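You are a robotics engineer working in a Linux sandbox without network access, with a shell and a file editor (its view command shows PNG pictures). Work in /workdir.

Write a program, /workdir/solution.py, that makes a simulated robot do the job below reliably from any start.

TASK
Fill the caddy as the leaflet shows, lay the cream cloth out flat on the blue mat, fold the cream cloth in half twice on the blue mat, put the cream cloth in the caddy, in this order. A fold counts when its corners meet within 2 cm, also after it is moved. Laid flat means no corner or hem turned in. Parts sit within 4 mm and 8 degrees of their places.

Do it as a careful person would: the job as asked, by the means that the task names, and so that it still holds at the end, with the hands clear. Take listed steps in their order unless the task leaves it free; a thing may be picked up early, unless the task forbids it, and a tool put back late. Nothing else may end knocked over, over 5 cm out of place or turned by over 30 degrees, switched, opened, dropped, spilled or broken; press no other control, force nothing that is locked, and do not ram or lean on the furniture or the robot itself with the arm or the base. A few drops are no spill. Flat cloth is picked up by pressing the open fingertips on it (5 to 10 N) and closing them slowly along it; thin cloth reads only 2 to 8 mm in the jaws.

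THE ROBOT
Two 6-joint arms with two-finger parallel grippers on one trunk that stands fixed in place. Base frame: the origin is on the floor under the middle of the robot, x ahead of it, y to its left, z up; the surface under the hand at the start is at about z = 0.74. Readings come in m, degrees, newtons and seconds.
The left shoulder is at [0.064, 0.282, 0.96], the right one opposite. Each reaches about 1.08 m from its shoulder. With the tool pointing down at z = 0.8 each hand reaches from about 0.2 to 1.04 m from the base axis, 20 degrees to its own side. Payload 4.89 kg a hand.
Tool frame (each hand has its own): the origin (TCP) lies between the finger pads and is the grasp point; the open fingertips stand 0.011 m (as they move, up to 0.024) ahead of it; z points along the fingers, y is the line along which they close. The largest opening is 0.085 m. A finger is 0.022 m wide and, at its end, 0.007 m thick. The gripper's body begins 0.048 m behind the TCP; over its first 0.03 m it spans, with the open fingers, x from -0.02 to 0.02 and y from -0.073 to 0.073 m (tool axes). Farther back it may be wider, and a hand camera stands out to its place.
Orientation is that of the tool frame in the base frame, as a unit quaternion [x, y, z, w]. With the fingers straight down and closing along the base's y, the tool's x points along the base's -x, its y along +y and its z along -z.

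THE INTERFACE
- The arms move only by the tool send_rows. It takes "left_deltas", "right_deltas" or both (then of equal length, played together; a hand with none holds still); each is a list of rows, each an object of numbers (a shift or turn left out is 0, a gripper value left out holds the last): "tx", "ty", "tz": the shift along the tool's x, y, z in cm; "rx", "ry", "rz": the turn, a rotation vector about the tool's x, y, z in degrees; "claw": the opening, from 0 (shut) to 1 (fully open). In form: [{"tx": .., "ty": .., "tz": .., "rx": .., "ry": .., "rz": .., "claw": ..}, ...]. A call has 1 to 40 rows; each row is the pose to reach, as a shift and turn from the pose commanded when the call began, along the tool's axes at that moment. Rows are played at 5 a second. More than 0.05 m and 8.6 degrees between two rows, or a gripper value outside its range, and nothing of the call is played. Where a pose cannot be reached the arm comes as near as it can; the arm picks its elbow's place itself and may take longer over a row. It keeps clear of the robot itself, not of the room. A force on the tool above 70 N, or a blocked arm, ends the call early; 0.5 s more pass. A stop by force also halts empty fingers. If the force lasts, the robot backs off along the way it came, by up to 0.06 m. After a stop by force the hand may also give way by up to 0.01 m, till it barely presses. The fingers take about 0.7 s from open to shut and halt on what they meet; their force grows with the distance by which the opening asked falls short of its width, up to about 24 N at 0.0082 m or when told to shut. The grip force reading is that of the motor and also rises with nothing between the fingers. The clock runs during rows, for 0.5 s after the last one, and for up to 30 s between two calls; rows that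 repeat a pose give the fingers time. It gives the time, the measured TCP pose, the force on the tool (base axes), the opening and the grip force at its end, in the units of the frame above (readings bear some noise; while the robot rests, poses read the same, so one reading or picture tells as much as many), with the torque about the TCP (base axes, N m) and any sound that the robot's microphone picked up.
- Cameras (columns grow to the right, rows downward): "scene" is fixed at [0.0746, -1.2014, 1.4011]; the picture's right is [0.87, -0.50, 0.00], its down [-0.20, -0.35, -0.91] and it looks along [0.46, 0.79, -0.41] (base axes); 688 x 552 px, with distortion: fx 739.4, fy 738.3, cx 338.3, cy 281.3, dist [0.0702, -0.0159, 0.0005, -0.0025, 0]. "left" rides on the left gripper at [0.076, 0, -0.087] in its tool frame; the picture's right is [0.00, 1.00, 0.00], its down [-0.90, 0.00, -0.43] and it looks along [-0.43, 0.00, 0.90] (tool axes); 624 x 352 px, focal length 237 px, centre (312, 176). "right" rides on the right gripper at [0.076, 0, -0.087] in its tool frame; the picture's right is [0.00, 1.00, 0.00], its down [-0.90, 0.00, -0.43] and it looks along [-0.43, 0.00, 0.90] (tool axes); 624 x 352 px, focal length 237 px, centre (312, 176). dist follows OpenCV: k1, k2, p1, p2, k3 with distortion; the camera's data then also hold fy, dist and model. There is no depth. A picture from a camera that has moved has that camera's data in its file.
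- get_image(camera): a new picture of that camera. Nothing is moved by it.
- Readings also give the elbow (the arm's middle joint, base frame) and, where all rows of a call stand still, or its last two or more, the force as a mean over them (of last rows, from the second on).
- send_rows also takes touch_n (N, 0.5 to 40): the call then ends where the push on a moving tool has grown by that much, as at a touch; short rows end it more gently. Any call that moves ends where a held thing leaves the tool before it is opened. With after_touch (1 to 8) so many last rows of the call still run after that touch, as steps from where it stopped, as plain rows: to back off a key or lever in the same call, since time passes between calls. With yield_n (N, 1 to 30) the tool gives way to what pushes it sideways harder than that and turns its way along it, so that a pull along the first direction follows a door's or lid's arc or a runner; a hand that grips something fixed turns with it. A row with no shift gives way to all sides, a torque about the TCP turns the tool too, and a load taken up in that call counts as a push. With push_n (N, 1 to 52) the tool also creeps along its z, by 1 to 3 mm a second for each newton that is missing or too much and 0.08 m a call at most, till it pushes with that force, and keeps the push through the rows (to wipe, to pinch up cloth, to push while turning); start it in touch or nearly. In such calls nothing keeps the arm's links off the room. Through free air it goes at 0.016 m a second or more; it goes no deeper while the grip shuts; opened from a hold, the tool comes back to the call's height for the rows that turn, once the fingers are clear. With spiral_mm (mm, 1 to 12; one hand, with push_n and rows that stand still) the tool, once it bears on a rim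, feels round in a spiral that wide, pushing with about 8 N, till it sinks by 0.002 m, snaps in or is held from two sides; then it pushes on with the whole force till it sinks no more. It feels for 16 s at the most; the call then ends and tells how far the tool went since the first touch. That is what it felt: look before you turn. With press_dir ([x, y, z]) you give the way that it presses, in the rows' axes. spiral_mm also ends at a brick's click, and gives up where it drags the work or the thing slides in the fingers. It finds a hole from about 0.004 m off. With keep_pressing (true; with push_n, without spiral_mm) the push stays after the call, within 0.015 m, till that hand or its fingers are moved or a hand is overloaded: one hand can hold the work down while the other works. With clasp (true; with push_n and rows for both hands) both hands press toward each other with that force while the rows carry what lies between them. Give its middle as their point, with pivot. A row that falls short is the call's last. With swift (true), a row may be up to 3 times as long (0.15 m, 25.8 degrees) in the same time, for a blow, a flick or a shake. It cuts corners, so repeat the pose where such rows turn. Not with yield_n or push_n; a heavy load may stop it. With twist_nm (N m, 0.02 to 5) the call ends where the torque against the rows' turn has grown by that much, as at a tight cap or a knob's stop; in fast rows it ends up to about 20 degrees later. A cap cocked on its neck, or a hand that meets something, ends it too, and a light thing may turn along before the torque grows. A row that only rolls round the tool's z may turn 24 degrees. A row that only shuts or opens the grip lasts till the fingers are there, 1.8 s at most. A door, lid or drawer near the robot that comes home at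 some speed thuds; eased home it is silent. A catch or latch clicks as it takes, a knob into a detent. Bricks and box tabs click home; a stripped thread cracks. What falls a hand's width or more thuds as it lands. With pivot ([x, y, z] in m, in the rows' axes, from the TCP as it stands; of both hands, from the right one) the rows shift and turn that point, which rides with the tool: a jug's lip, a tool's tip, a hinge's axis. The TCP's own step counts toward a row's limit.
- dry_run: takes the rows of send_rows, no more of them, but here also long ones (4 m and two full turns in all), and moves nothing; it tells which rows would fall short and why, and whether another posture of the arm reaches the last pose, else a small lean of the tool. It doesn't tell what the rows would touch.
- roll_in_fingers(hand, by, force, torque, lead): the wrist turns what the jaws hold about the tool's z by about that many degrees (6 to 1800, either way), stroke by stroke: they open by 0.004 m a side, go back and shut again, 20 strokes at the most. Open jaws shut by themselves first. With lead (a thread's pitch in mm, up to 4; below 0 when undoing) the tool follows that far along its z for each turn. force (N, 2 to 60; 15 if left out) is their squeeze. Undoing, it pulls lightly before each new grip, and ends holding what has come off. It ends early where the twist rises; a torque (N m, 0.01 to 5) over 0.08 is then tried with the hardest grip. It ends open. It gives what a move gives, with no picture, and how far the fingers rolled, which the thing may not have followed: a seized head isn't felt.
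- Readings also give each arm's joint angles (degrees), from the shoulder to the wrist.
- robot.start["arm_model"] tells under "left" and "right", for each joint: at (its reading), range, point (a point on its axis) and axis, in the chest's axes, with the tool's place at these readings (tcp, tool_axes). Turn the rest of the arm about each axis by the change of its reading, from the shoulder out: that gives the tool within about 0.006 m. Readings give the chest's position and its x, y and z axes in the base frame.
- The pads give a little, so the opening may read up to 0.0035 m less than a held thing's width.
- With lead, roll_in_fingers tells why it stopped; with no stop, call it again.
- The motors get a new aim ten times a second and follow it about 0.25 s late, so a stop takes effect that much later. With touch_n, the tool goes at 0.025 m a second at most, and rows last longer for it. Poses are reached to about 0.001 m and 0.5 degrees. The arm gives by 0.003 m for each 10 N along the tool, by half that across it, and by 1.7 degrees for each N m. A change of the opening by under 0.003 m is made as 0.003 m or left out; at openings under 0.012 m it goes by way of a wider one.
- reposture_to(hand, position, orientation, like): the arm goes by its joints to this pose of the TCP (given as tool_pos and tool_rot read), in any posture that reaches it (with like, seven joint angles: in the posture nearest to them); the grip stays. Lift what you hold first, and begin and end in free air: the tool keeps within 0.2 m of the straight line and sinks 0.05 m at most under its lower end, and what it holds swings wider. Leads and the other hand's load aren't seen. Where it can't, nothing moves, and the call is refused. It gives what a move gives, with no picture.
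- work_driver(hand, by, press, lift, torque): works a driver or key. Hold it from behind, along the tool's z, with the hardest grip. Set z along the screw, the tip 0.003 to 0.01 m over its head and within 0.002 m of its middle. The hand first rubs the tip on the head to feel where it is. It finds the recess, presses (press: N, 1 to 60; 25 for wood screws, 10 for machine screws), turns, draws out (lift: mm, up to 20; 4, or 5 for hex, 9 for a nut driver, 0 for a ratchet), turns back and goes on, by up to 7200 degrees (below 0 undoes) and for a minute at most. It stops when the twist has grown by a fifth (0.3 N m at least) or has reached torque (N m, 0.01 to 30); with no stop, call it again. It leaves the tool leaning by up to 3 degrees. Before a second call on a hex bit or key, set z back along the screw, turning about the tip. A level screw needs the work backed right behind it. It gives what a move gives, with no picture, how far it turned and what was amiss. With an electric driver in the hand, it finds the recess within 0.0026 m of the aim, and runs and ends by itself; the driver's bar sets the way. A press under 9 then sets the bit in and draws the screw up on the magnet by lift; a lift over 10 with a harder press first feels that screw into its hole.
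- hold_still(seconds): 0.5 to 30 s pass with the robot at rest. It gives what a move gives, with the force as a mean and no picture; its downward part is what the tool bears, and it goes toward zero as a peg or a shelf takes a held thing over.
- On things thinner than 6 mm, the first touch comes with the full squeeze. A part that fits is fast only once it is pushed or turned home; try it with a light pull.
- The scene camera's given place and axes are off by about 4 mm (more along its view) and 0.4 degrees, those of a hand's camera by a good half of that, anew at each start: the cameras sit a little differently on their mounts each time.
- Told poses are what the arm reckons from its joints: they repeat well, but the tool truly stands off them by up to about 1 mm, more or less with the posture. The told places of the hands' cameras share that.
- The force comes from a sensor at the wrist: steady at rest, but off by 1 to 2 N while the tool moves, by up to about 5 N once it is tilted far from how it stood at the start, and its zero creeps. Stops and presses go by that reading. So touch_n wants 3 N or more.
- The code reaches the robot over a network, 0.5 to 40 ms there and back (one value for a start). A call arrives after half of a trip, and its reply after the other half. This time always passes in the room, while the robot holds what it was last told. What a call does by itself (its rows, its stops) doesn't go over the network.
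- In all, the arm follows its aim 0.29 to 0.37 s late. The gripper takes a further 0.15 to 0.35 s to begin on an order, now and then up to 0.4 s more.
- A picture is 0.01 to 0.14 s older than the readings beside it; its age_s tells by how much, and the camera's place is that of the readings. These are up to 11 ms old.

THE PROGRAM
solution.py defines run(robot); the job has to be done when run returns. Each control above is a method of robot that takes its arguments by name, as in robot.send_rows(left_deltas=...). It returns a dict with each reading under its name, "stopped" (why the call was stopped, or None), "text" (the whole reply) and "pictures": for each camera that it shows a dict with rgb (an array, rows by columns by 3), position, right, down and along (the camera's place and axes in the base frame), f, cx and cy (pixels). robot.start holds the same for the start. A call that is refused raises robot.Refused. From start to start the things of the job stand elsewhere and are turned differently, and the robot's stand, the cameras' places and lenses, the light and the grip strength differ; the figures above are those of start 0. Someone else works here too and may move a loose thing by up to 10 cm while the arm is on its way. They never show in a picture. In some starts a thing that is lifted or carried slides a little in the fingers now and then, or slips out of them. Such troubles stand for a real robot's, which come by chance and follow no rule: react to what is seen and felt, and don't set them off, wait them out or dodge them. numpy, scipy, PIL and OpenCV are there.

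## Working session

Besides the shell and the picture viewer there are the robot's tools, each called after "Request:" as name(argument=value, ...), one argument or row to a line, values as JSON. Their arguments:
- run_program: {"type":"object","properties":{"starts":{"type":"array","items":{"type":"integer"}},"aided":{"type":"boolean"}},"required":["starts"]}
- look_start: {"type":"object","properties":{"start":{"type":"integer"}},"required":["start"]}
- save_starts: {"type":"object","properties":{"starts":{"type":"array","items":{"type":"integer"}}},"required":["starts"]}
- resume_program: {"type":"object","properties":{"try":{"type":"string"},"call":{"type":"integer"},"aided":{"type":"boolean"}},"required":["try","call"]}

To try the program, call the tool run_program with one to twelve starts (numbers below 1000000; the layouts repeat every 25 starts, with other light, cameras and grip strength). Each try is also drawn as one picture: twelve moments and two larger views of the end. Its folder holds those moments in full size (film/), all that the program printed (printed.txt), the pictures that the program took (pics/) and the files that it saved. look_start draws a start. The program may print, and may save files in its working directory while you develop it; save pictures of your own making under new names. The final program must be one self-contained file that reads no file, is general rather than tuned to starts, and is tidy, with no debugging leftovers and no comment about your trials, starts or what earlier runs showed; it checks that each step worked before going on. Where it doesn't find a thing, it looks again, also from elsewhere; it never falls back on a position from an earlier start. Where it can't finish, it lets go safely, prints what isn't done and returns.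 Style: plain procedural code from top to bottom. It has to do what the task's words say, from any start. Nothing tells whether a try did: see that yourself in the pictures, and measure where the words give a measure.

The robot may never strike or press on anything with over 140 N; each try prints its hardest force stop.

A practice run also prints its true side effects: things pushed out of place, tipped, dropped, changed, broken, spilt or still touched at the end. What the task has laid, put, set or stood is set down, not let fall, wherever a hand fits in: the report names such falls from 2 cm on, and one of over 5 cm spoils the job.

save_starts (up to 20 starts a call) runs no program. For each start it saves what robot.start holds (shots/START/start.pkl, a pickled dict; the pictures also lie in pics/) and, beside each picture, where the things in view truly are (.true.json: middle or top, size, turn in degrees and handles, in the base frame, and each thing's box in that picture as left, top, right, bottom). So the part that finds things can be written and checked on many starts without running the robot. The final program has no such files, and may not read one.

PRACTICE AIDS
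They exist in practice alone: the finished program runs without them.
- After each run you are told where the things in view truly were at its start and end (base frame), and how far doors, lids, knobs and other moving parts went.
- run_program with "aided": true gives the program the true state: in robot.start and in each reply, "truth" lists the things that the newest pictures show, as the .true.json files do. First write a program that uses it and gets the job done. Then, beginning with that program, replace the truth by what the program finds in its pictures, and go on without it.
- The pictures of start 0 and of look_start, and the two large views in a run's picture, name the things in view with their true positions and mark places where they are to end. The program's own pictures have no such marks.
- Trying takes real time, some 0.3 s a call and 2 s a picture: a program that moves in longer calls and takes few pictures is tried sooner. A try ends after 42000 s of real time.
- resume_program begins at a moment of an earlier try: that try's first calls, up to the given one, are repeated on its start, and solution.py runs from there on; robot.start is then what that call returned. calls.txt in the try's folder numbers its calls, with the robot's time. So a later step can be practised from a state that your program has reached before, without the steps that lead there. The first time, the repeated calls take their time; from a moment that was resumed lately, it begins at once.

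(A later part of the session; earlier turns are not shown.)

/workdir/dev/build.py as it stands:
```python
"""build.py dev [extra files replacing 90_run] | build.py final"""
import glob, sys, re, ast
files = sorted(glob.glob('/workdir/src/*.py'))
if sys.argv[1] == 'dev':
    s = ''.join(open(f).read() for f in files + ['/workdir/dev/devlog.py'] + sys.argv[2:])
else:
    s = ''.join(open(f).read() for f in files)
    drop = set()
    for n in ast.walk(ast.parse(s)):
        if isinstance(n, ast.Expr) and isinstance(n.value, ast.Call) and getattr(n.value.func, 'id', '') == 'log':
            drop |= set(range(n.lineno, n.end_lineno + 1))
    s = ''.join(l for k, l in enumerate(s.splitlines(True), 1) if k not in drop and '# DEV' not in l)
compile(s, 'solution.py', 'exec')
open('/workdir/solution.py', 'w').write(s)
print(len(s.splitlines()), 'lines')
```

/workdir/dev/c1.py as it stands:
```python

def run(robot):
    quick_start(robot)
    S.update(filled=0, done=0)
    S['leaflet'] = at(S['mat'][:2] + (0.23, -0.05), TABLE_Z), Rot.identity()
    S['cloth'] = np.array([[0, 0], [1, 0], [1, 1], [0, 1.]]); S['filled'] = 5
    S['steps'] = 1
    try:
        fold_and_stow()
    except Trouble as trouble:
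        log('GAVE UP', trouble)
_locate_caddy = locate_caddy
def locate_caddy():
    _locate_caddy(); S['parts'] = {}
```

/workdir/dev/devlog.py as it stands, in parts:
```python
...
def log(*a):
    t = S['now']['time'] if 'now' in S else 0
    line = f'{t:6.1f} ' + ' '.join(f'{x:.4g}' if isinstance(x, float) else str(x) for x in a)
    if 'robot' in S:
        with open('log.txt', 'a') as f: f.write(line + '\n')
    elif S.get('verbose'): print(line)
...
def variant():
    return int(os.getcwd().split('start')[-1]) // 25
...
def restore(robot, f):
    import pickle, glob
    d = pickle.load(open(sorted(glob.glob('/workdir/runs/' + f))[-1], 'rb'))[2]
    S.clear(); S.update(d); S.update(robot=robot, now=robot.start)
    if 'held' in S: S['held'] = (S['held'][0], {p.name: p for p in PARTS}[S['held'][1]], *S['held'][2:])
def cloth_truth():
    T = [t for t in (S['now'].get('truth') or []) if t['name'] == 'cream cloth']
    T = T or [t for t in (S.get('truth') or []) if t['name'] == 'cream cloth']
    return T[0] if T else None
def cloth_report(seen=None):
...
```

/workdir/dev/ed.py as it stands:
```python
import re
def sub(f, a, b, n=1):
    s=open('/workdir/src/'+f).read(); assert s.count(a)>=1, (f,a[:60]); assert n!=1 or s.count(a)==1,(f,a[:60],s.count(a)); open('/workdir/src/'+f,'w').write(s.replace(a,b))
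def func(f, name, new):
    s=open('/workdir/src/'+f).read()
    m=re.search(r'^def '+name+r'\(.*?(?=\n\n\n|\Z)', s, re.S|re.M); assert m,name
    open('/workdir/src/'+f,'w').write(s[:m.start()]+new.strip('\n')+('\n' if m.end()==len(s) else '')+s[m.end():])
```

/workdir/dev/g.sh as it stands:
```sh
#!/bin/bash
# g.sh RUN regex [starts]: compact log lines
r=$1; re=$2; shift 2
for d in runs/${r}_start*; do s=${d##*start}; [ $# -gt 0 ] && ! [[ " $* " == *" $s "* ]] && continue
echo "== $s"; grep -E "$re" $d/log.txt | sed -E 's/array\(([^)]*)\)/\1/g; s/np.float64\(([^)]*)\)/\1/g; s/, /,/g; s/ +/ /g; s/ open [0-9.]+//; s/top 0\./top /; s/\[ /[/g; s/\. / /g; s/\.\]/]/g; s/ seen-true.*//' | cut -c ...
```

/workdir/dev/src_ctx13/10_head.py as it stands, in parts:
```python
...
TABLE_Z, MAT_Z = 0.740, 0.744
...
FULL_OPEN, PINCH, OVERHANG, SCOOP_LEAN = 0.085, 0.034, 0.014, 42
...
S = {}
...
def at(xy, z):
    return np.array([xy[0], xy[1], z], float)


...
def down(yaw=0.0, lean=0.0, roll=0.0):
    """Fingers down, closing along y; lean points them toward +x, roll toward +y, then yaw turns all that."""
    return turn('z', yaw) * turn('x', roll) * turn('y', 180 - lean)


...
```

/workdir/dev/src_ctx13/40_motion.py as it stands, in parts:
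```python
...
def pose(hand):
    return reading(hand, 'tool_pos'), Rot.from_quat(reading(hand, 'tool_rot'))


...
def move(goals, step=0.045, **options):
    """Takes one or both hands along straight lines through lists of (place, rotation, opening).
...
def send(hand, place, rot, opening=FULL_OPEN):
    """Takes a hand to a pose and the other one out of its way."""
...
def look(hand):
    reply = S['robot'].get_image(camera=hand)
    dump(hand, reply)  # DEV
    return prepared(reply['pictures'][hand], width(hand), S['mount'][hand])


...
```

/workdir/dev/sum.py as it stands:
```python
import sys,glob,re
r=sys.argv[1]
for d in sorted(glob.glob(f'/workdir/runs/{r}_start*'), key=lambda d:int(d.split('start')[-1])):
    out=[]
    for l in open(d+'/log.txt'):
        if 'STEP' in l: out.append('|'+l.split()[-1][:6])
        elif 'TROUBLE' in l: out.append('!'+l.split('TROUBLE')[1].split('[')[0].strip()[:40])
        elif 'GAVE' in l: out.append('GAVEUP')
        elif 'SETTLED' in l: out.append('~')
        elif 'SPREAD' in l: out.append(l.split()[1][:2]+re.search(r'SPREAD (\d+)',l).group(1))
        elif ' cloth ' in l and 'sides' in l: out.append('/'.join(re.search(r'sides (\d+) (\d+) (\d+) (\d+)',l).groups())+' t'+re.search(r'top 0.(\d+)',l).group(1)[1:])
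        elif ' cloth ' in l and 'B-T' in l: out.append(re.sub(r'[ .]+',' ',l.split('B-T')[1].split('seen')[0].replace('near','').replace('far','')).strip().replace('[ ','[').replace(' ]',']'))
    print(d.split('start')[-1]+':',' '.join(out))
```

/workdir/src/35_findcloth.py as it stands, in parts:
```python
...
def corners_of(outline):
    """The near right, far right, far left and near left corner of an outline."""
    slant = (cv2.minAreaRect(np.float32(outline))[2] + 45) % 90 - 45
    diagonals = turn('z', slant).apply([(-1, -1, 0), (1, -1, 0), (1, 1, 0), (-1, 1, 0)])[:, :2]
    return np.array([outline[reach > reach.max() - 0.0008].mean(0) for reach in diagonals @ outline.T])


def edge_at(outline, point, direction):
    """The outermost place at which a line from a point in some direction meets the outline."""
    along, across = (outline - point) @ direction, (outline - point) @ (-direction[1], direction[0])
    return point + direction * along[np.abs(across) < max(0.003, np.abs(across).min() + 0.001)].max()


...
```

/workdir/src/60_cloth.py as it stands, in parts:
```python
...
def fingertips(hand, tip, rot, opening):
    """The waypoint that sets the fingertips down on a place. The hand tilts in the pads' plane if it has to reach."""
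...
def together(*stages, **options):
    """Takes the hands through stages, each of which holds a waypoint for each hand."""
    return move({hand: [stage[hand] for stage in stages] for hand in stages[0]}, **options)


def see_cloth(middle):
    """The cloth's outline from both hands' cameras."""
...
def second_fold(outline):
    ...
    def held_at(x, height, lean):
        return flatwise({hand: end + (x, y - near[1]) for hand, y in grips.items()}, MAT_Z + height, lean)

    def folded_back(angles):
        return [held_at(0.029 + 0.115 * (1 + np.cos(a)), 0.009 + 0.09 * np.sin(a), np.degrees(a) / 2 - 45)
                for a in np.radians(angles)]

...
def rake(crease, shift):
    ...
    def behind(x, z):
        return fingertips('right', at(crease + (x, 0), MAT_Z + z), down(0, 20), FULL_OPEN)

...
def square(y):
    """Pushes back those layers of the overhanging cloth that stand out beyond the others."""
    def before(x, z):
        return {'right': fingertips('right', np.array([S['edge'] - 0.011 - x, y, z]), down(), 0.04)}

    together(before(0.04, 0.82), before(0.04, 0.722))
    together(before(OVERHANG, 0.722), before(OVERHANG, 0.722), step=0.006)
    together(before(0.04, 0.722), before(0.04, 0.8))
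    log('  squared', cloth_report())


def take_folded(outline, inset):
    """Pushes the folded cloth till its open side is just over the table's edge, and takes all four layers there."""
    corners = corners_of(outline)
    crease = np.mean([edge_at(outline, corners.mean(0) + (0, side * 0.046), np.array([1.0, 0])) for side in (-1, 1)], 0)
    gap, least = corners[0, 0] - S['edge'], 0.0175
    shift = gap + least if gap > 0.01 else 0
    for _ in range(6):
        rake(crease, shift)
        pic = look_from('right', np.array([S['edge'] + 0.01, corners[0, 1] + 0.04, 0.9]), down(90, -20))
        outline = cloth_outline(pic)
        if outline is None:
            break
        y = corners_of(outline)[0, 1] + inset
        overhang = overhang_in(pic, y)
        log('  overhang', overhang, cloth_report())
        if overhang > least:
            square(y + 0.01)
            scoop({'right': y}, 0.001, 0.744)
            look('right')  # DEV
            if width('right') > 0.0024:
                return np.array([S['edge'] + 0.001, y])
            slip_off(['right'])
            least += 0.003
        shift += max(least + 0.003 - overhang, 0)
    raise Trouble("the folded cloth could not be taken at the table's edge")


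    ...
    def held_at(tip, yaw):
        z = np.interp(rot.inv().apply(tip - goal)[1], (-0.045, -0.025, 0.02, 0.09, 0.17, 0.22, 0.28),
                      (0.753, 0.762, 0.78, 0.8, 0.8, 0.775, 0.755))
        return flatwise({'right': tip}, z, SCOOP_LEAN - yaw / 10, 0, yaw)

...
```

```bash
cd /workdir && t=$(grep 'STEP stow' runs/075_start45/log.txt | awk '{print $1}'); grep -F " $t s" runs/075_start45/calls.txt
cat > dev/s3.py <<'EOF'
def runno():
    return int(os.getcwd().split('/')[-1].split('_')[0])
def run(robot):
    s = int(os.getcwd().split('start')[-1])
    restore(robot, f"{'075' if s == 45 else '076'}_start{s}/d*see_cloth.pkl")
    S['filled'] = 5
    outline = see_cloth((pose('left')[0] + pose('right')[0]) / 2)
    lean = (8, 32)[runno() % 2]
    corners = corners_of(outline)
    crease = np.mean([edge_at(outline, corners.mean(0) + (0, side * 0.046), np.array([1.0, 0])) for side in (-1, 1)], 0)
    shift = corners[0, 0] - S['edge'] + 0.0175
    def behind(x, z):
        return fingertips('right', at(crease + (x + 0.012 * (np.tan(np.radians(lean)) - 0.36), 0), MAT_Z + z), down(0, lean), FULL_OPEN)
    send('right', *behind(0.024, 0.06))
    move({'right': [behind(0.024, 0.01), behind(0.024, 0.002)]}, step=0.02)
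    look('right')
    for x in np.linspace(0.024, -shift, 7)[2:]:
        move({'right': [behind(x, 0.002)]}, step=0.008)
        C = (np.array(cloth_truth()['own_corners'])[[1, 2, 3, 0]] - (S['edge'], S['mat'][1], TABLE_Z)) * 1000
        log('lean', lean, round(x * 1000), np.round(C[:, 0]).astype(int), cloth_truth()['top_z'])
    move({'right': [behind(0.03 - shift, 0.01), behind(0.04 - shift, 0.06)]}, step=0.02)
    log('after', cloth_report())
EOF
python3 dev/build.py dev dev/s3.py
```

```text
74 142.6 s send_rows
75 142.6 s get_image
1648 lines
```

Request:
resume_program(
  try="076_start26",
  call=73,
  aided=true,
)

```text
start 26: the program ran to its end; ended at 155 s after 12 calls; force stops 0; side effects: none; picture: runs/084_start26/film.png
truly, at the start (base frame, m): blue starch bottle middle [0.764, 0.367, 0.803], turned 92.0 degrees; yellow stain stick middle [0.902, 0.242, 0.786], turned 147.0 degrees; round clothes brush middle [0.96, 0.225, 0.793], turned -110.0 degrees; green lint roll middle [0.907, 0.462, 0.79], turned 139.0 degrees; orange stopper middle [0.849, 0.361, 0.752], turned -87.0 degrees; cream cloth middle [0.571, 0.369, 0.739], its own corners [[0.441, 0.545, 0.711], [0.441, 0.204, 0.714], [0.708, 0.199, 0.746], [0.704, 0.54, 0.741]], 99% lying open; blue mat top [0.675, -0.005, 0.744], turned -90.0 degrees; caddy top [0.623, -0.375, 0.744], turned -90.0 degrees; caddy middle [0.66, -0.375, 0.772], turned -90.0 degrees
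truly, at the end (base frame, m): blue starch bottle middle [0.764, 0.367, 0.803], turned 92.0 degrees; yellow stain stick middle [0.902, 0.242, 0.786], turned 147.0 degrees; round clothes brush middle [0.96, 0.225, 0.793], turned -110.0 degrees; green lint roll middle [0.907, 0.462, 0.79], turned 139.0 degrees; orange stopper middle [0.849, 0.361, 0.752], turned -87.0 degrees; cream cloth middle [0.544, 0.015, 0.753], its own corners [[0.472, -0.06, 0.741], [0.476, -0.055, 0.743], [0.494, -0.066, 0.745], [0.5, -0.069, 0.745]], 21% lying open; blue mat top [0.675, -0.005, 0.744], turned -90.0 degrees; caddy top [0.623, -0.375, 0.744], turned -90.0 degrees; caddy middle [0.66, -0.375, 0.772], turned -90.0 degrees; leaflet middle [1.024, -0.075, 0.873], turned -96.0 degrees
```

Request:
resume_program(
  try="076_start26",
  call=73,
  aided=true,
)

```text
start 26: the program ran to its end; ended at 155 s after 12 calls; force stops 0; side effects: none; picture: runs/085_start26/film.png
truly, at the start (base frame, m): blue starch bottle middle [0.764, 0.367, 0.803], turned 92.0 degrees; yellow stain stick middle [0.902, 0.242, 0.786], turned 147.0 degrees; round clothes brush middle [0.96, 0.225, 0.793], turned -110.0 degrees; green lint roll middle [0.907, 0.462, 0.79], turned 139.0 degrees; orange stopper middle [0.849, 0.361, 0.752], turned -87.0 degrees; cream cloth middle [0.571, 0.369, 0.739], its own corners [[0.441, 0.545, 0.711], [0.441, 0.204, 0.714], [0.708, 0.199, 0.746], [0.704, 0.54, 0.741]], 99% lying open; blue mat top [0.675, -0.005, 0.744], turned -90.0 degrees; caddy top [0.623, -0.375, 0.744], turned -90.0 degrees; caddy middle [0.66, -0.375, 0.772], turned -90.0 degrees
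truly, at the end (base frame, m): blue starch bottle middle [0.764, 0.367, 0.803], turned 92.0 degrees; yellow stain stick middle [0.902, 0.242, 0.786], turned 147.0 degrees; round clothes brush middle [0.96, 0.225, 0.793], turned -110.0 degrees; green lint roll middle [0.907, 0.462, 0.79], turned 139.0 degrees; orange stopper middle [0.849, 0.361, 0.752], turned -87.0 degrees; cream cloth middle [0.51, 0.013, 0.747], its own corners [[0.447, -0.068, 0.737], [0.446, -0.063, 0.743], [0.455, -0.071, 0.741], [0.46, -0.073, 0.741]], 25% lying open; blue mat top [0.675, -0.005, 0.744], turned -90.0 degrees; caddy top [0.623, -0.375, 0.744], turned -90.0 degrees; caddy middle [0.66, -0.375, 0.772], turned -90.0 degrees; leaflet middle [1.024, -0.075, 0.873], turned -96.0 degrees
```

Request:
resume_program(
  try="076_start3",
  call=84,
  aided=true,
)

```text
start 3: the program ran to its end; ended at 184 s after 12 calls; force stops 0; side effects: none; picture: runs/086_start3/film.png
truly, at the start (base frame, m): blue starch bottle middle [0.954, 0.144, 0.803], turned -94.0 degrees; yellow stain stick middle [0.859, 0.247, 0.786], turned 133.0 degrees; round clothes brush middle [0.648, 0.442, 0.793], turned -176.0 degrees; green lint roll middle [0.838, 0.319, 0.79], turned -29.0 degrees; orange stopper middle [0.938, 0.276, 0.752], turned 30.0 degrees; cream cloth middle [0.638, 0.274, 0.752], its own corners [[0.55, 0.393, 0.743], [0.557, 0.166, 0.741], [0.689, 0.156, 0.741], [0.715, 0.388, 0.741]], 41% lying open; blue mat top [0.725, -0.055, 0.744], turned -90.0 degrees; caddy top [0.673, -0.425, 0.744], turned -90.0 degrees; caddy middle [0.71, -0.425, 0.772], turned -90.0 degrees
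truly, at the end (base frame, m): blue starch bottle middle [0.954, 0.144, 0.803], turned -94.0 degrees; yellow stain stick middle [0.859, 0.247, 0.786], turned 133.0 degrees; round clothes brush middle [0.648, 0.442, 0.793], turned -176.0 degrees; green lint roll middle [0.838, 0.319, 0.79], turned -29.0 degrees; orange stopper middle [0.938, 0.276, 0.752], turned 30.0 degrees; cream cloth middle [0.577, -0.008, 0.748], its own corners [[0.5, -0.079, 0.741], [0.505, -0.077, 0.743], [0.509, -0.085, 0.74], [0.502, -0.082, 0.741]], 27% lying open; blue mat top [0.725, -0.055, 0.744], turned -90.0 degrees; caddy top [0.673, -0.425, 0.744], turned -90.0 degrees; leaflet middle [1.066, -0.131, 0.873], turned -103.0 degrees; caddy middle [0.71, -0.425, 0.772], turned -90.0 degrees
```

Request:
resume_program(
  try="076_start3",
  call=84,
  aided=true,
)

```text
start 3: the program ran to its end; ended at 184 s after 12 calls; force stops 0; side effects: none; picture: runs/087_start3/film.png
truly, at the start (base frame, m): blue starch bottle middle [0.954, 0.144, 0.803], turned -94.0 degrees; yellow stain stick middle [0.859, 0.247, 0.786], turned 133.0 degrees; round clothes brush middle [0.648, 0.442, 0.793], turned -176.0 degrees; green lint roll middle [0.838, 0.319, 0.79], turned -29.0 degrees; orange stopper middle [0.938, 0.276, 0.752], turned 30.0 degrees; cream cloth middle [0.638, 0.274, 0.752], its own corners [[0.55, 0.393, 0.743], [0.557, 0.166, 0.741], [0.689, 0.156, 0.741], [0.715, 0.388, 0.741]], 41% lying open; blue mat top [0.725, -0.055, 0.744], turned -90.0 degrees; caddy top [0.673, -0.425, 0.744], turned -90.0 degrees; caddy middle [0.71, -0.425, 0.772], turned -90.0 degrees
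truly, at the end (base frame, m): blue starch bottle middle [0.954, 0.144, 0.803], turned -94.0 degrees; yellow stain stick middle [0.859, 0.247, 0.786], turned 133.0 degrees; round clothes brush middle [0.648, 0.442, 0.793], turned -176.0 degrees; green lint roll middle [0.838, 0.319, 0.79], turned -29.0 degrees; orange stopper middle [0.938, 0.276, 0.752], turned 30.0 degrees; cream cloth middle [0.579, -0.011, 0.748], its own corners [[0.508, -0.087, 0.741], [0.513, -0.084, 0.743], [0.517, -0.091, 0.741], [0.51, -0.09, 0.741]], 27% lying open; blue mat top [0.725, -0.055, 0.744], turned -90.0 degrees; caddy top [0.673, -0.425, 0.744], turned -90.0 degrees; leaflet middle [1.066, -0.131, 0.873], turned -103.0 degrees; caddy middle [0.71, -0.425, 0.772], turned -90.0 degrees
```

```bash
cd /workdir && for d in $(ls -d runs/* | tail -4); do echo $d; grep -v -E 'hold|turned|pushed' $d/log.txt | sed -E 's/ +/ /g; s/, /,/g' | cut -c1-120; done; W=130 dev/g.sh 076 'pushed' 3 45
```

```text
runs/084_start26
 141.3 cloth 0.02322 at [-181,-58,1] [[-3,5,3],[0,-1,0],[5,-5,1],[-3,-1,-2]] top 0.763 SPREAD 13
 149.0 lean 8 0 [30 33 38 30] 0.771
 150.1 lean 8 -12 [30 33 38 30] 0.776
 151.1 lean 8 -24 [28 33 38 29] 0.781
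 152.2 lean 8 -36 [22 33 38 24] 0.784
 153.3 lean 8 -49 [14 33 39 12] 0.784
 155.0 after at [-190,-58,0] [[-10,8,-1],[9,-4,1],[15,-7,1],[-14,3,-3]] top 0.773 SPREAD 30
runs/085_start26
 141.2 cloth 0.02321 at [-181,-58,1] [[-3,5,3],[0,-1,0],[5,-5,1],[-3,-1,-2]] top 0.763 SPREAD 13
 148.8 lean 32 0 [30 33 38 30] 0.768
 149.8 lean 32 -12 [23 27 33 24] 0.771
 150.9 lean 32 -24 [11 18 23 12] 0.772
 152.0 lean 32 -36 [-4 6 11 -4] 0.772
 153.1 lean 32 -49 [-16 -6 -1 -14] 0.771
 154.8 after at [-223,-64,-3] [[-6,6,2],[3,-2,0],[8,-4,0],[-5,1,-4]] top 0.762 SPREAD 17
runs/086_start3
 170.1 cloth 0.0241 at [-176,-31,4] [[3,4,6],[2,-3,-3],[-4,-2,-3],[1,-1,-1]] top 0.774 SPREAD 13
 177.9 lean 8 -1 [39 39 33 37] 0.778
 179.0 lean 8 -13 [34 37 31 30] 0.78
 180.1 lean 8 -25 [21 24 17 16] 0.78
 181.2 lean 8 -38 [ 6 10 3 1] 0.781
 182.2 lean 8 -50 [ -6 -2 -9 -11] 0.781
 183.9 after at [-221,-26,-3] [[1,4,2],[5,-4,-1],[-2,-1,0],[-4,2,0]] top 0.772 SPREAD 11
runs/087_start3
 170.1 cloth 0.02408 at [-176,-31,4] [[3,4,6],[2,-3,-3],[-4,-2,-3],[1,-1,-1]] top 0.774 SPREAD 13
 177.9 lean 32 -1 [39 39 33 37] 0.779
 179.0 lean 32 -13 [36 38 32 32] 0.78
 180.1 lean 32 -25 [26 29 23 21] 0.782
 181.1 lean 32 -38 [13 17 10 7] 0.782
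 182.2 lean 32 -50 [ 2 6 -1 -3] 0.781
 183.9 after at [-213,-33,-2] [[1,4,1],[5,-3,-1],[-2,-2,-1],[-4,1,-1]] top 0.773 SPREAD 10
== 3
 182.0 pushed 0.0435 [0.7 -0.3 0.9] at [-211,-31,-2] [[1,4,1],[5,-3,-1],[-2,-1,-1],[-5,2,-1]] top 782 SPREAD 11
 197.2 pushed 0.059 [0.5 -0.4 1.1] at [-226,-32,-2] [[1,4,1],[6,-4,-2],[-2,-2,-1],[-5,1,0]] top 78 SPREAD 11
== 45
 155.4 pushed 0.0595 [1.2 -0.4 0.4] at [-222,-126,-3] [[4,-2,2],[1,-2,-1],[-7,8,0],[1,-5,0]] top 779 SPREAD 15
```

```bash
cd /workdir
cat > /tmp/e.py <<'EOF'
exec(open('/workdir/dev/ed.py').read())
F='60_cloth.py'
sub(F, "at(crease + (x, 0), MAT_Z + z), down(0, 20), FULL_OPEN)", "at(crease + (x + 0.003, 0), MAT_Z + z), down(0, 32), FULL_OPEN)")
sub(F, "held_at(0.029 + 0.115", "held_at(0.031 + 0.115")
sub(F, "    together(before(OVERHANG, 0.722), before(OVERHANG, 0.722), step=0.006)", "    together(before(0.011, 0.722), before(0.011, 0.722), step=0.006)")
sub(F, "            square(y + 0.01)\n", "            if variant() % 2: square(y + 0.005)  # DEV\n")
sub(F, "    shift = gap + least if gap > 0.01 else 0", "    shift = gap + least + 0.004 if gap > 0.01 else 0")
EOF
python3 /tmp/e.py; python3 dev/build.py dev dev/c1.py
```

```text
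1640 lines
```

Request:
run_program(
  starts=[17,19,20,3,1,22,42,44,45,28,26,34],
  aided=true,
)

```text
start 17: the program ran to its end; ended at 211 s after 102 calls; force stops 0; side effects: none; picture: runs/088_start17/film.png
truly, at the start (base frame, m): blue starch bottle middle [0.802, 0.309, 0.803], turned -172.0 degrees; yellow stain stick middle [0.894, 0.201, 0.786], turned -50.0 degrees; round clothes brush middle [0.726, 0.41, 0.793], turned 76.0 degrees; green lint roll middle [0.984, 0.277, 0.79], turned -79.0 degrees; orange stopper middle [0.809, 0.492, 0.752], turned 43.0 degrees; cream cloth middle [0.567, 0.41, 0.739], its own corners [[0.444, 0.597, 0.721], [0.445, 0.26, 0.693], [0.688, 0.229, 0.745], [0.715, 0.568, 0.741]], 96% lying open; blue mat top [0.675, 0.045, 0.744], turned -90.0 degrees; caddy top [0.623, -0.325, 0.744], turned -90.0 degrees; caddy middle [0.66, -0.325, 0.772], turned -90.0 degrees
truly, at the end (base frame, m): blue starch bottle middle [0.802, 0.309, 0.803], turned -172.0 degrees; yellow stain stick middle [0.894, 0.201, 0.786], turned -50.0 degrees; round clothes brush middle [0.726, 0.41, 0.793], turned 76.0 degrees; green lint roll middle [0.984, 0.277, 0.79], turned -79.0 degrees; orange stopper middle [0.809, 0.492, 0.752], turned 43.0 degrees; cream cloth middle [0.631, -0.313, 0.749], its own corners [[0.689, -0.406, 0.746], [0.686, -0.399, 0.747], [0.698, -0.392, 0.746], [0.693, -0.391, 0.747]], 26% lying open; blue mat top [0.675, 0.045, 0.744], turned -90.0 degrees; caddy top [0.623, -0.325, 0.744], turned -90.0 degrees; caddy middle [0.66, -0.325, 0.772], turned -90.0 degrees

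start 19: the program ran to its end; ended at 218 s after 103 calls; force stops 0; side effects: none; picture: runs/088_start19/film.png
truly, at the start (base frame, m): blue starch bottle middle [0.736, 0.338, 0.803], turned -90.0 degrees; yellow stain stick middle [0.876, 0.411, 0.786], turned -161.0 degrees; round clothes brush middle [0.854, 0.477, 0.793], turned -178.0 degrees; green lint roll middle [0.921, 0.26, 0.79], turned 116.0 degrees; orange stopper middle [0.846, 0.32, 0.752], turned -107.0 degrees; cream cloth middle [0.581, 0.38, 0.74], its own corners [[0.441, 0.552, 0.717], [0.444, 0.213, 0.737], [0.723, 0.219, 0.741], [0.71, 0.551, 0.741]], 100% lying open; blue mat top [0.675, -0.005, 0.744], turned -90.0 degrees; caddy top [0.623, -0.375, 0.744], turned -90.0 degrees; caddy middle [0.66, -0.375, 0.772], turned -90.0 degrees
truly, at the end (base frame, m): blue starch bottle middle [0.736, 0.338, 0.803], turned -90.0 degrees; yellow stain stick middle [0.876, 0.411, 0.786], turned -161.0 degrees; round clothes brush middle [0.854, 0.477, 0.793], turned -178.0 degrees; green lint roll middle [0.921, 0.26, 0.79], turned 116.0 degrees; orange stopper middle [0.846, 0.32, 0.752], turned -107.0 degrees; cream cloth middle [0.63, -0.368, 0.749], its own corners [[0.695, -0.455, 0.747], [0.693, -0.449, 0.749], [0.698, -0.448, 0.747], [0.689, -0.451, 0.746]], 26% lying open; blue mat top [0.675, -0.005, 0.744], turned -90.0 degrees; caddy top [0.623, -0.375, 0.744], turned -90.0 degrees; caddy middle [0.66, -0.375, 0.772], turned -90.0 degrees

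start 20: the program ran to its end; ended at 234 s after 122 calls; force stops 0; side effects: none; picture: runs/088_start20/film.png
truly, at the start (base frame, m): blue starch bottle middle [0.93, 0.282, 0.803], turned 66.0 degrees; yellow stain stick middle [0.836, 0.348, 0.786], turned -12.0 degrees; round clothes brush middle [1.017, 0.3, 0.793], turned 179.0 degrees; green lint roll middle [0.861, 0.459, 0.79], turned 57.0 degrees; orange stopper middle [0.775, 0.333, 0.752], turned 77.0 degrees; cream cloth middle [0.623, 0.387, 0.74], its own corners [[0.493, 0.566, 0.716], [0.491, 0.226, 0.713], [0.757, 0.215, 0.745], [0.761, 0.555, 0.741]], 100% lying open; blue mat top [0.725, 0.045, 0.744], turned -90.0 degrees; caddy top [0.673, -0.325, 0.744], turned -90.0 degrees; caddy middle [0.71, -0.325, 0.772], turned -90.0 degrees
truly, at the end (base frame, m): blue starch bottle middle [0.93, 0.282, 0.803], turned 66.0 degrees; round clothes brush middle [1.017, 0.3, 0.793], turned 179.0 degrees; orange stopper middle [0.775, 0.333, 0.752], turned 77.0 degrees; cream cloth middle [0.68, -0.314, 0.75], its own corners [[0.743, -0.401, 0.747], [0.74, -0.394, 0.749], [0.747, -0.397, 0.746], [0.739, -0.401, 0.746]], 26% lying open; blue mat top [0.725, 0.045, 0.744], turned -90.0 degrees; caddy top [0.673, -0.325, 0.744], turned -90.0 degrees; caddy middle [0.71, -0.325, 0.772], turned -90.0 degrees

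start 3: the program ran to its end; ended at 247 s after 135 calls; force stops 0; side effects: none; picture: runs/088_start3/film.png
truly, at the start (base frame, m): blue starch bottle middle [0.954, 0.144, 0.803], turned -94.0 degrees; yellow stain stick middle [0.859, 0.247, 0.786], turned 133.0 degrees; round clothes brush middle [0.648, 0.442, 0.793], turned -176.0 degrees; green lint roll middle [0.838, 0.319, 0.79], turned -29.0 degrees; orange stopper middle [0.938, 0.276, 0.752], turned 30.0 degrees; cream cloth middle [0.638, 0.274, 0.752], its own corners [[0.55, 0.393, 0.743], [0.557, 0.166, 0.741], [0.689, 0.156, 0.741], [0.715, 0.388, 0.741]], 41% lying open; blue mat top [0.725, -0.055, 0.744], turned -90.0 degrees; caddy top [0.673, -0.425, 0.744], turned -90.0 degrees; caddy middle [0.71, -0.425, 0.772], turned -90.0 degrees
truly, at the end (base frame, m): blue starch bottle middle [0.954, 0.144, 0.803], turned -94.0 degrees; yellow stain stick middle [0.859, 0.247, 0.786], turned 133.0 degrees; round clothes brush middle [0.648, 0.442, 0.793], turned -176.0 degrees; green lint roll middle [0.838, 0.319, 0.79], turned -29.0 degrees; orange stopper middle [0.938, 0.276, 0.752], turned 30.0 degrees; cream cloth middle [0.619, -0.007, 0.748], its own corners [[0.555, -0.084, 0.747], [0.555, -0.079, 0.75], [0.552, -0.087, 0.745], [0.55, -0.084, 0.746]], 28% lying open; blue mat top [0.725, -0.055, 0.744], turned -90.0 degrees; caddy top [0.673, -0.425, 0.744], turned -90.0 degrees; caddy middle [0.71, -0.425, 0.772], turned -90.0 degrees

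start 1: the program ran to its end; ended at 209 s after 102 calls; force stops 0; side effects: none; picture: runs/088_start1/film.png
truly, at the start (base frame, m): blue starch bottle middle [0.764, 0.367, 0.803], turned 92.0 degrees; yellow stain stick middle [0.902, 0.242, 0.786], turned 147.0 degrees; round clothes brush middle [0.96, 0.225, 0.793], turned -110.0 degrees; green lint roll middle [0.907, 0.462, 0.79], turned 139.0 degrees; orange stopper middle [0.849, 0.361, 0.752], turned -87.0 degrees; cream cloth middle [0.571, 0.369, 0.739], its own corners [[0.441, 0.545, 0.711], [0.441, 0.204, 0.714], [0.708, 0.199, 0.746], [0.704, 0.54, 0.741]], 99% lying open; blue mat top [0.675, -0.005, 0.744], turned -90.0 degrees; caddy top [0.623, -0.375, 0.744], turned -90.0 degrees; caddy middle [0.66, -0.375, 0.772], turned -90.0 degrees
truly, at the end (base frame, m): blue starch bottle middle [0.764, 0.367, 0.803], turned 92.0 degrees; yellow stain stick middle [0.902, 0.242, 0.786], turned 147.0 degrees; round clothes brush middle [0.96, 0.225, 0.793], turned -110.0 degrees; green lint roll middle [0.907, 0.462, 0.79], turned 139.0 degrees; orange stopper middle [0.849, 0.361, 0.752], turned -87.0 degrees; cream cloth middle [0.634, -0.368, 0.749], its own corners [[0.697, -0.455, 0.747], [0.696, -0.449, 0.749], [0.701, -0.448, 0.746], [0.697, -0.447, 0.747]], 26% lying open; blue mat top [0.675, -0.005, 0.744], turned -90.0 degrees; caddy top [0.623, -0.375, 0.744], turned -90.0 degrees; caddy middle [0.66, -0.375, 0.772], turned -90.0 degrees

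start 22: the program ran to its end; ended at 242 s after 124 calls; force stops 0; side effects: none; picture: runs/088_start22/film.png
truly, at the start (base frame, m): blue starch bottle middle [0.719, 0.116, 0.803], turned -119.0 degrees; yellow stain stick middle [0.725, 0.19, 0.786], turned -103.0 degrees; round clothes brush middle [0.732, 0.266, 0.793], turned 7.0 degrees; green lint roll middle [0.911, 0.003, 0.79], turned 108.0 degrees; orange stopper middle [0.818, 0.143, 0.752], turned -146.0 degrees; cream cloth middle [0.53, 0.192, 0.74], its own corners [[0.394, 0.366, 0.717], [0.391, 0.026, 0.73], [0.669, 0.022, 0.745], [0.664, 0.364, 0.741]], 100% lying open; blue mat top [0.625, -0.155, 0.744], turned -90.0 degrees; caddy top [0.573, -0.525, 0.744], turned -90.0 degrees; caddy middle [0.61, -0.525, 0.772], turned -90.0 degrees
truly, at the end (base frame, m): blue starch bottle middle [0.719, 0.116, 0.803], turned -119.0 degrees; yellow stain stick middle [0.725, 0.19, 0.786], turned -103.0 degrees; round clothes brush middle [0.732, 0.266, 0.793], turned 7.0 degrees; green lint roll middle [0.911, 0.003, 0.79], turned 108.0 degrees; orange stopper middle [0.818, 0.143, 0.752], turned -146.0 degrees; cream cloth middle [0.583, -0.514, 0.749], its own corners [[0.643, -0.604, 0.746], [0.644, -0.594, 0.748], [0.647, -0.592, 0.746], [0.633, -0.604, 0.746]], 27% lying open; blue mat top [0.625, -0.155, 0.744], turned -90.0 degrees; caddy top [0.573, -0.525, 0.744], turned -90.0 degrees; caddy middle [0.61, -0.525, 0.772], turned -90.0 degrees; leaflet middle [0.933, -0.306, 0.873], turned -102.0 degrees

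start 42: the program ran to its end; ended at 218 s after 105 calls; force stops 0; side effects: none; picture: runs/088_start42/film.png
truly, at the start (base frame, m): blue starch bottle middle [0.802, 0.309, 0.803], turned -172.0 degrees; yellow stain stick middle [0.894, 0.201, 0.786], turned -50.0 degrees; round clothes brush middle [0.726, 0.41, 0.793], turned 76.0 degrees; green lint roll middle [0.984, 0.277, 0.79], turned -79.0 degrees; orange stopper middle [0.809, 0.492, 0.752], turned 43.0 degrees; cream cloth middle [0.567, 0.41, 0.739], its own corners [[0.444, 0.597, 0.721], [0.445, 0.26, 0.693], [0.688, 0.229, 0.745], [0.715, 0.568, 0.741]], 96% lying open; blue mat top [0.675, 0.045, 0.744], turned -90.0 degrees; caddy top [0.623, -0.325, 0.744], turned -90.0 degrees; caddy middle [0.66, -0.325, 0.772], turned -90.0 degrees
truly, at the end (base frame, m): blue starch bottle middle [0.802, 0.309, 0.803], turned -172.0 degrees; yellow stain stick middle [0.894, 0.201, 0.786], turned -50.0 degrees; round clothes brush middle [0.726, 0.41, 0.793], turned 76.0 degrees; green lint roll middle [0.984, 0.277, 0.79], turned -79.0 degrees; orange stopper middle [0.809, 0.492, 0.752], turned 43.0 degrees; cream cloth middle [0.632, -0.314, 0.749], its own corners [[0.693, -0.403, 0.746], [0.692, -0.399, 0.748], [0.7, -0.395, 0.746], [0.687, -0.397, 0.746]], 26% lying open; blue mat top [0.675, 0.045, 0.744], turned -90.0 degrees; caddy top [0.623, -0.325, 0.744], turned -90.0 degrees; caddy middle [0.66, -0.325, 0.772], turned -90.0 degrees

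start 44: the program ran to its end; ended at 208 s after 102 calls; force stops 0; side effects: none; picture: runs/088_start44/film.png
truly, at the start (base frame, m): blue starch bottle middle [0.736, 0.338, 0.803], turned -90.0 degrees; yellow stain stick middle [0.876, 0.411, 0.786], turned -161.0 degrees; round clothes brush middle [0.854, 0.477, 0.793], turned -178.0 degrees; green lint roll middle [0.921, 0.26, 0.79], turned 116.0 degrees; orange stopper middle [0.846, 0.32, 0.752], turned -107.0 degrees; cream cloth middle [0.581, 0.38, 0.74], its own corners [[0.441, 0.552, 0.717], [0.444, 0.213, 0.737], [0.723, 0.219, 0.741], [0.71, 0.551, 0.741]], 100% lying open; blue mat top [0.675, -0.005, 0.744], turned -90.0 degrees; caddy top [0.623, -0.375, 0.744], turned -90.0 degrees; caddy middle [0.66, -0.375, 0.772], turned -90.0 degrees
truly, at the end (base frame, m): blue starch bottle middle [0.736, 0.338, 0.803], turned -90.0 degrees; yellow stain stick middle [0.876, 0.411, 0.786], turned -161.0 degrees; round clothes brush middle [0.854, 0.477, 0.793], turned -178.0 degrees; green lint roll middle [0.921, 0.26, 0.79], turned 116.0 degrees; orange stopper middle [0.846, 0.32, 0.752], turned -107.0 degrees; cream cloth middle [0.635, -0.01, 0.746], its own corners [[0.514, 0.173, 0.745], [0.505, -0.168, 0.745], [0.717, -0.184, 0.745], [0.716, 0.148, 0.745]], 77% lying open; blue mat top [0.675, -0.005, 0.744], turned -90.0 degrees; caddy top [0.623, -0.375, 0.744], turned -90.0 degrees; caddy middle [0.66, -0.375, 0.772], turned -90.0 degrees; leaflet middle [1.027, -0.041, 0.873], turned -98.0 degrees
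Trying again: the cloth is not in the fingers
Trying again: the cloth is not in the fingers
Trying again: the cloth is not in the fingers
Trying again: the cloth is not in the fingers

start 45: the program ran to its end; ended at 199 s after 98 calls; force stops 0; side effects: none; picture: runs/088_start45/film.png
truly, at the start (base frame, m): blue starch bottle middle [0.93, 0.282, 0.803], turned 66.0 degrees; yellow stain stick middle [0.836, 0.348, 0.786], turned -12.0 degrees; round clothes brush middle [1.017, 0.3, 0.793], turned 179.0 degrees; green lint roll middle [0.861, 0.459, 0.79], turned 57.0 degrees; orange stopper middle [0.775, 0.333, 0.752], turned 77.0 degrees; cream cloth middle [0.623, 0.387, 0.74], its own corners [[0.493, 0.566, 0.716], [0.491, 0.226, 0.713], [0.757, 0.215, 0.745], [0.761, 0.555, 0.741]], 100% lying open; blue mat top [0.725, 0.045, 0.744], turned -90.0 degrees; caddy top [0.673, -0.325, 0.744], turned -90.0 degrees
truly, at the end (base frame, m): blue starch bottle middle [0.93, 0.282, 0.803], turned 66.0 degrees; yellow stain stick middle [0.836, 0.348, 0.786], turned -12.0 degrees; round clothes brush middle [1.017, 0.3, 0.793], turned 179.0 degrees; green lint roll middle [0.861, 0.459, 0.79], turned 57.0 degrees; orange stopper middle [0.775, 0.333, 0.752], turned 77.0 degrees; cream cloth middle [0.68, -0.312, 0.75], its own corners [[0.745, -0.4, 0.747], [0.742, -0.391, 0.749], [0.749, -0.395, 0.746], [0.734, -0.402, 0.746]], 26% lying open; blue mat top [0.725, 0.045, 0.744], turned -90.0 degrees; caddy top [0.673, -0.325, 0.744], turned -90.0 degrees; caddy middle [0.71, -0.325, 0.772], turned -90.0 degrees

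start 28: the program ran to its end; ended at 276 s after 142 calls; force stops 0; side effects: none; picture: runs/088_start28/film.png
truly, at the start (base frame, m): blue starch bottle middle [0.954, 0.144, 0.803], turned -94.0 degrees; yellow stain stick middle [0.859, 0.247, 0.786], turned 133.0 degrees; round clothes brush middle [0.648, 0.442, 0.793], turned -176.0 degrees; green lint roll middle [0.838, 0.319, 0.79], turned -29.0 degrees; orange stopper middle [0.938, 0.276, 0.752], turned 30.0 degrees; cream cloth middle [0.638, 0.274, 0.752], its own corners [[0.55, 0.393, 0.743], [0.557, 0.166, 0.741], [0.689, 0.156, 0.741], [0.715, 0.388, 0.741]], 41% lying open; blue mat top [0.725, -0.055, 0.744], turned -90.0 degrees; caddy top [0.673, -0.425, 0.744], turned -90.0 degrees
truly, at the end (base frame, m): blue starch bottle middle [0.954, 0.144, 0.803], turned -94.0 degrees; yellow stain stick middle [0.859, 0.247, 0.786], turned 133.0 degrees; round clothes brush middle [0.648, 0.442, 0.793], turned -176.0 degrees; orange stopper middle [0.938, 0.276, 0.752], turned 30.0 degrees; cream cloth middle [0.685, -0.41, 0.749], its own corners [[0.735, -0.506, 0.746], [0.732, -0.499, 0.748], [0.742, -0.496, 0.746], [0.728, -0.502, 0.746]], 27% lying open; blue mat top [0.725, -0.055, 0.744], turned -90.0 degrees; caddy top [0.673, -0.425, 0.744], turned -90.0 degrees; caddy middle [0.71, -0.425, 0.772], turned -90.0 degrees

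start 26: the program ran to its end; ended at 218 s after 106 calls; force stops 0; side effects: none; picture: runs/088_start26/film.png
truly, at the start (base frame, m): blue starch bottle middle [0.764, 0.367, 0.803], turned 92.0 degrees; yellow stain stick middle [0.902, 0.242, 0.786], turned 147.0 degrees; round clothes brush middle [0.96, 0.225, 0.793], turned -110.0 degrees; green lint roll middle [0.907, 0.462, 0.79], turned 139.0 degrees; orange stopper middle [0.849, 0.361, 0.752], turned -87.0 degrees; cream cloth middle [0.571, 0.369, 0.739], its own corners [[0.441, 0.545, 0.711], [0.441, 0.204, 0.714], [0.708, 0.199, 0.746], [0.704, 0.54, 0.741]], 99% lying open; blue mat top [0.675, -0.005, 0.744], turned -90.0 degrees; caddy top [0.623, -0.375, 0.744], turned -90.0 degrees; caddy middle [0.66, -0.375, 0.772], turned -90.0 degrees
truly, at the end (base frame, m): blue starch bottle middle [0.764, 0.367, 0.803], turned 92.0 degrees; yellow stain stick middle [0.902, 0.242, 0.786], turned 147.0 degrees; round clothes brush middle [0.96, 0.225, 0.793], turned -110.0 degrees; green lint roll middle [0.907, 0.462, 0.79], turned 139.0 degrees; orange stopper middle [0.849, 0.361, 0.752], turned -87.0 degrees; cream cloth middle [0.63, -0.367, 0.749], its own corners [[0.697, -0.453, 0.746], [0.693, -0.447, 0.748], [0.698, -0.447, 0.746], [0.685, -0.451, 0.747]], 27% lying open; blue mat top [0.675, -0.005, 0.744], turned -90.0 degrees; caddy top [0.623, -0.375, 0.744], turned -90.0 degrees; caddy middle [0.66, -0.375, 0.772], turned -90.0 degrees

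start 34: the program ran to its end; ended at 224 s after 106 calls; force stops 0; side effects: none; picture: runs/088_start34/film.png
truly, at the start (base frame, m): blue starch bottle middle [0.924, 0.105, 0.803], turned -161.0 degrees; yellow stain stick middle [0.784, 0.079, 0.786], turned 73.0 degrees; round clothes brush middle [0.828, 0.219, 0.793], turned -81.0 degrees; green lint roll middle [0.817, 0.144, 0.79], turned 40.0 degrees; orange stopper middle [0.915, 0.241, 0.752], turned -5.0 degrees; cream cloth middle [0.639, 0.214, 0.74], its own corners [[0.511, 0.404, 0.741], [0.489, 0.065, 0.719], [0.758, 0.03, 0.745], [0.791, 0.369, 0.741]], 100% lying open; blue mat top [0.725, -0.155, 0.744], turned -90.0 degrees; caddy top [0.673, -0.525, 0.744], turned -90.0 degrees
truly, at the end (base frame, m): blue starch bottle middle [0.924, 0.105, 0.803], turned -161.0 degrees; yellow stain stick middle [0.794, 0.098, 0.786], turned 73.0 degrees; round clothes brush middle [0.828, 0.219, 0.793], turned -81.0 degrees; green lint roll middle [0.817, 0.144, 0.79], turned 40.0 degrees; orange stopper middle [0.915, 0.241, 0.752], turned -5.0 degrees; cream cloth middle [0.683, -0.519, 0.749], its own corners [[0.747, -0.606, 0.747], [0.747, -0.597, 0.749], [0.75, -0.6, 0.746], [0.742, -0.601, 0.746]], 26% lying open; blue mat top [0.725, -0.155, 0.744], turned -90.0 degrees; caddy top [0.673, -0.525, 0.744], turned -90.0 degrees; caddy middle [0.71, -0.525, 0.772], turned -90.0 degrees
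```

```bash
cd /workdir && r=$(ls runs | tail -1 | cut -c1-3); python3 dev/sum.py $r; W=120 dev/g.sh $r 'END'| tr '\n' ' ' | sed 's/== /\n/g'
```

```text
1: 269/341/265/341 t47 |lay_fl 239/333/239/342 t74 278/339/280/341 t48 |first_ [-6 -3 -8] [-7 1] |second en88 pl28 cl11 |stow pu6 ov5 pu7 ov6 sc9 tu9 la9 EN8
3: |lay_fl 223/323/256/302 t71 196/320/234/333 t7 271/334/265/324 t59 |lay_fl 237/333/225/337 t73 275/336/275/339 t51 |lay_fl 237/333/231/338 t71 276/336/280/340 t49 |first_ [-1 -3 -10] [-3 3] |second en80 pl30 cl10 |stow
17: 250/340/273/338 t46 |lay_fl 244/328/239/342 t74 280/336/280/342 t53 |first_ [-7 -3 -8] [-8 -1] |second ~ en86 pl27 cl11 |stow pu11 ov11 pu14 ov14 sc18 tu19 la19 EN17
19: 279/332/270/340 t48 |lay_fl 241/333/241/339 t75 280/337/280/341 t48 |first_ [-4 -3 -9] [-8 1] |second ~ en83 pl28 cl12 |stow pu9 ov9 pu9 ov9 sc8 tu8 la8 EN10
20: 268/340/269/340 t45 |lay_fl 236/331/225/341 t72 279/340/261/341 t59 |lay_fl 238/331/226/341 t75 279/338/280/341 t49 |first_ [-6 -3 -8] [-7 1] |second en80 pl29 cl12 |stow pu9 ov9 sc7 tu8 la8 EN9
22: 278/342/271/340 t45 |lay_fl 238/333/239/342 t75 281/335/280/341 t58 |lay_fl 239/335/239/341 t74 280/338/280/341 t49 |first_ [-8 -3 -7] [-8 1] |second ~ en82 pl31 cl15 |stow pu14 ov14 sc17 tu19 la17 EN18
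26: 269/341/265/341 t47 |lay_fl 238/334/240/341 t74 279/337/280/341 t5 |first_ [-6 -3 -7] [-7 3] |second en82 pl31 cl13 |stow pu11 ov12 pu12 ov12 sq13 ~ sc12 tu13 la13 EN14
28: |lay_fl 223/323/257/301 t71 177/324/240/334 t69 271/334/278/324 t58 |lay_fl 235/332/240/336 t71 276/336/280/338 t5 |first_ [-3 -4 -11] [-4 2] |second ~ en84 pl28 cl12 |stow pu12 ov12 pu12 ov12 sq13 sc13 tu14 la15 EN15
34: 273/341/282/340 t46 |lay_fl 239/333/239/341 t73 279/339/280/341 t5 |first_ [-6 -3 -7] [-8 1] |second ~ en84 pl29 cl8 |stow pu8 ov8 pu8 ov8 sq8 ~ sc10 tu9 la8 EN9
42: 250/340/273/338 t46 |lay_fl 245/327/241/341 t75 280/334/280/341 t53 |first_ [-6 -3 -7] [-7 5] |second en83 pl29 cl13 |stow pu13 ov13 pu13 ov13 sq13 sc13 tu14 la14 EN13
44: 279/332/270/340 t48 |lay_fl 217/336/227/340 t58 222/337/226/341 t55 |lay_fl !the cloth is not in the fingers 220/334/217/341 t56 |lay_fl !the cloth is not in the fingers 219/327/218/341 t61 |lay_fl !the cloth is not in the fingers 215/331/212/341 t6 |lay_fl !the cloth is not in the fingers 213/332/204/341 t61 |lay_fl
45: 268/340/269/340 t45 |lay_fl 234/335/237/342 t74 278/339/281/342 t49 |first_ [-8 -3 -7] [-7 1] |second en81 pl32 cl17 |stow pu14 ov15 sq15 sc14 tu14 la14 EN17

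1  209.1 END at [23,-445,3] [[-2,1,2],[3,2,-1],[-1,3,0],[-1,-5,0]] top 776 SPREAD 8 
17  211.2 END at [16,-442,2] [[-5,-2,1],[6,5,0],[1,6,1],[-3,-9,0]] top 777 SPREAD 17 
19  217.7 END at [19,-446,3] [[-1,2,2],[4,3,0],[-5,0,-1],[1,-4,0]] top 778 SPREAD 10 
20  234.0 END at [17,-443,3] [[-2,4,2],[5,1,-1],[-3,-3,-1],[1,-3,0]] top 768 SPREAD 9 
22  242.1 END at [17,-444,3] [[2,5,1],[5,7,-1],[-9,-5,-1],[1,-5,-1]] top 778 SPREAD 18 
26  218.2 END at [18,-444,3] [[0,3,1],[5,3,-1],[-8,-2,0],[4,-4,-1]] top 778 SPREAD 14 
28  275.7 END at [9,-446,3] [[-2,2,1],[8,5,-1],[-6,-1,-1],[1,-5,-1]] top 772 SPREAD 15 
3 
34  223.9 END at [21,-446,3] [[1,4,2],[4,1,-1],[-4,0,-1],[1,-5,0]] top 779 SPREAD 9 
42  218.1 END at [18,-444,3] [[-1,-1,1],[7,4,-1],[-6,2,-1],[0,-5,-1]] top 781 SPREAD 13 
44 
45  199.2 END at [18,-442,3] [[-1,6,2],[6,2,-1],[-9,-5,-1],[2,-3,0]] top 769 SPREAD 17 
```

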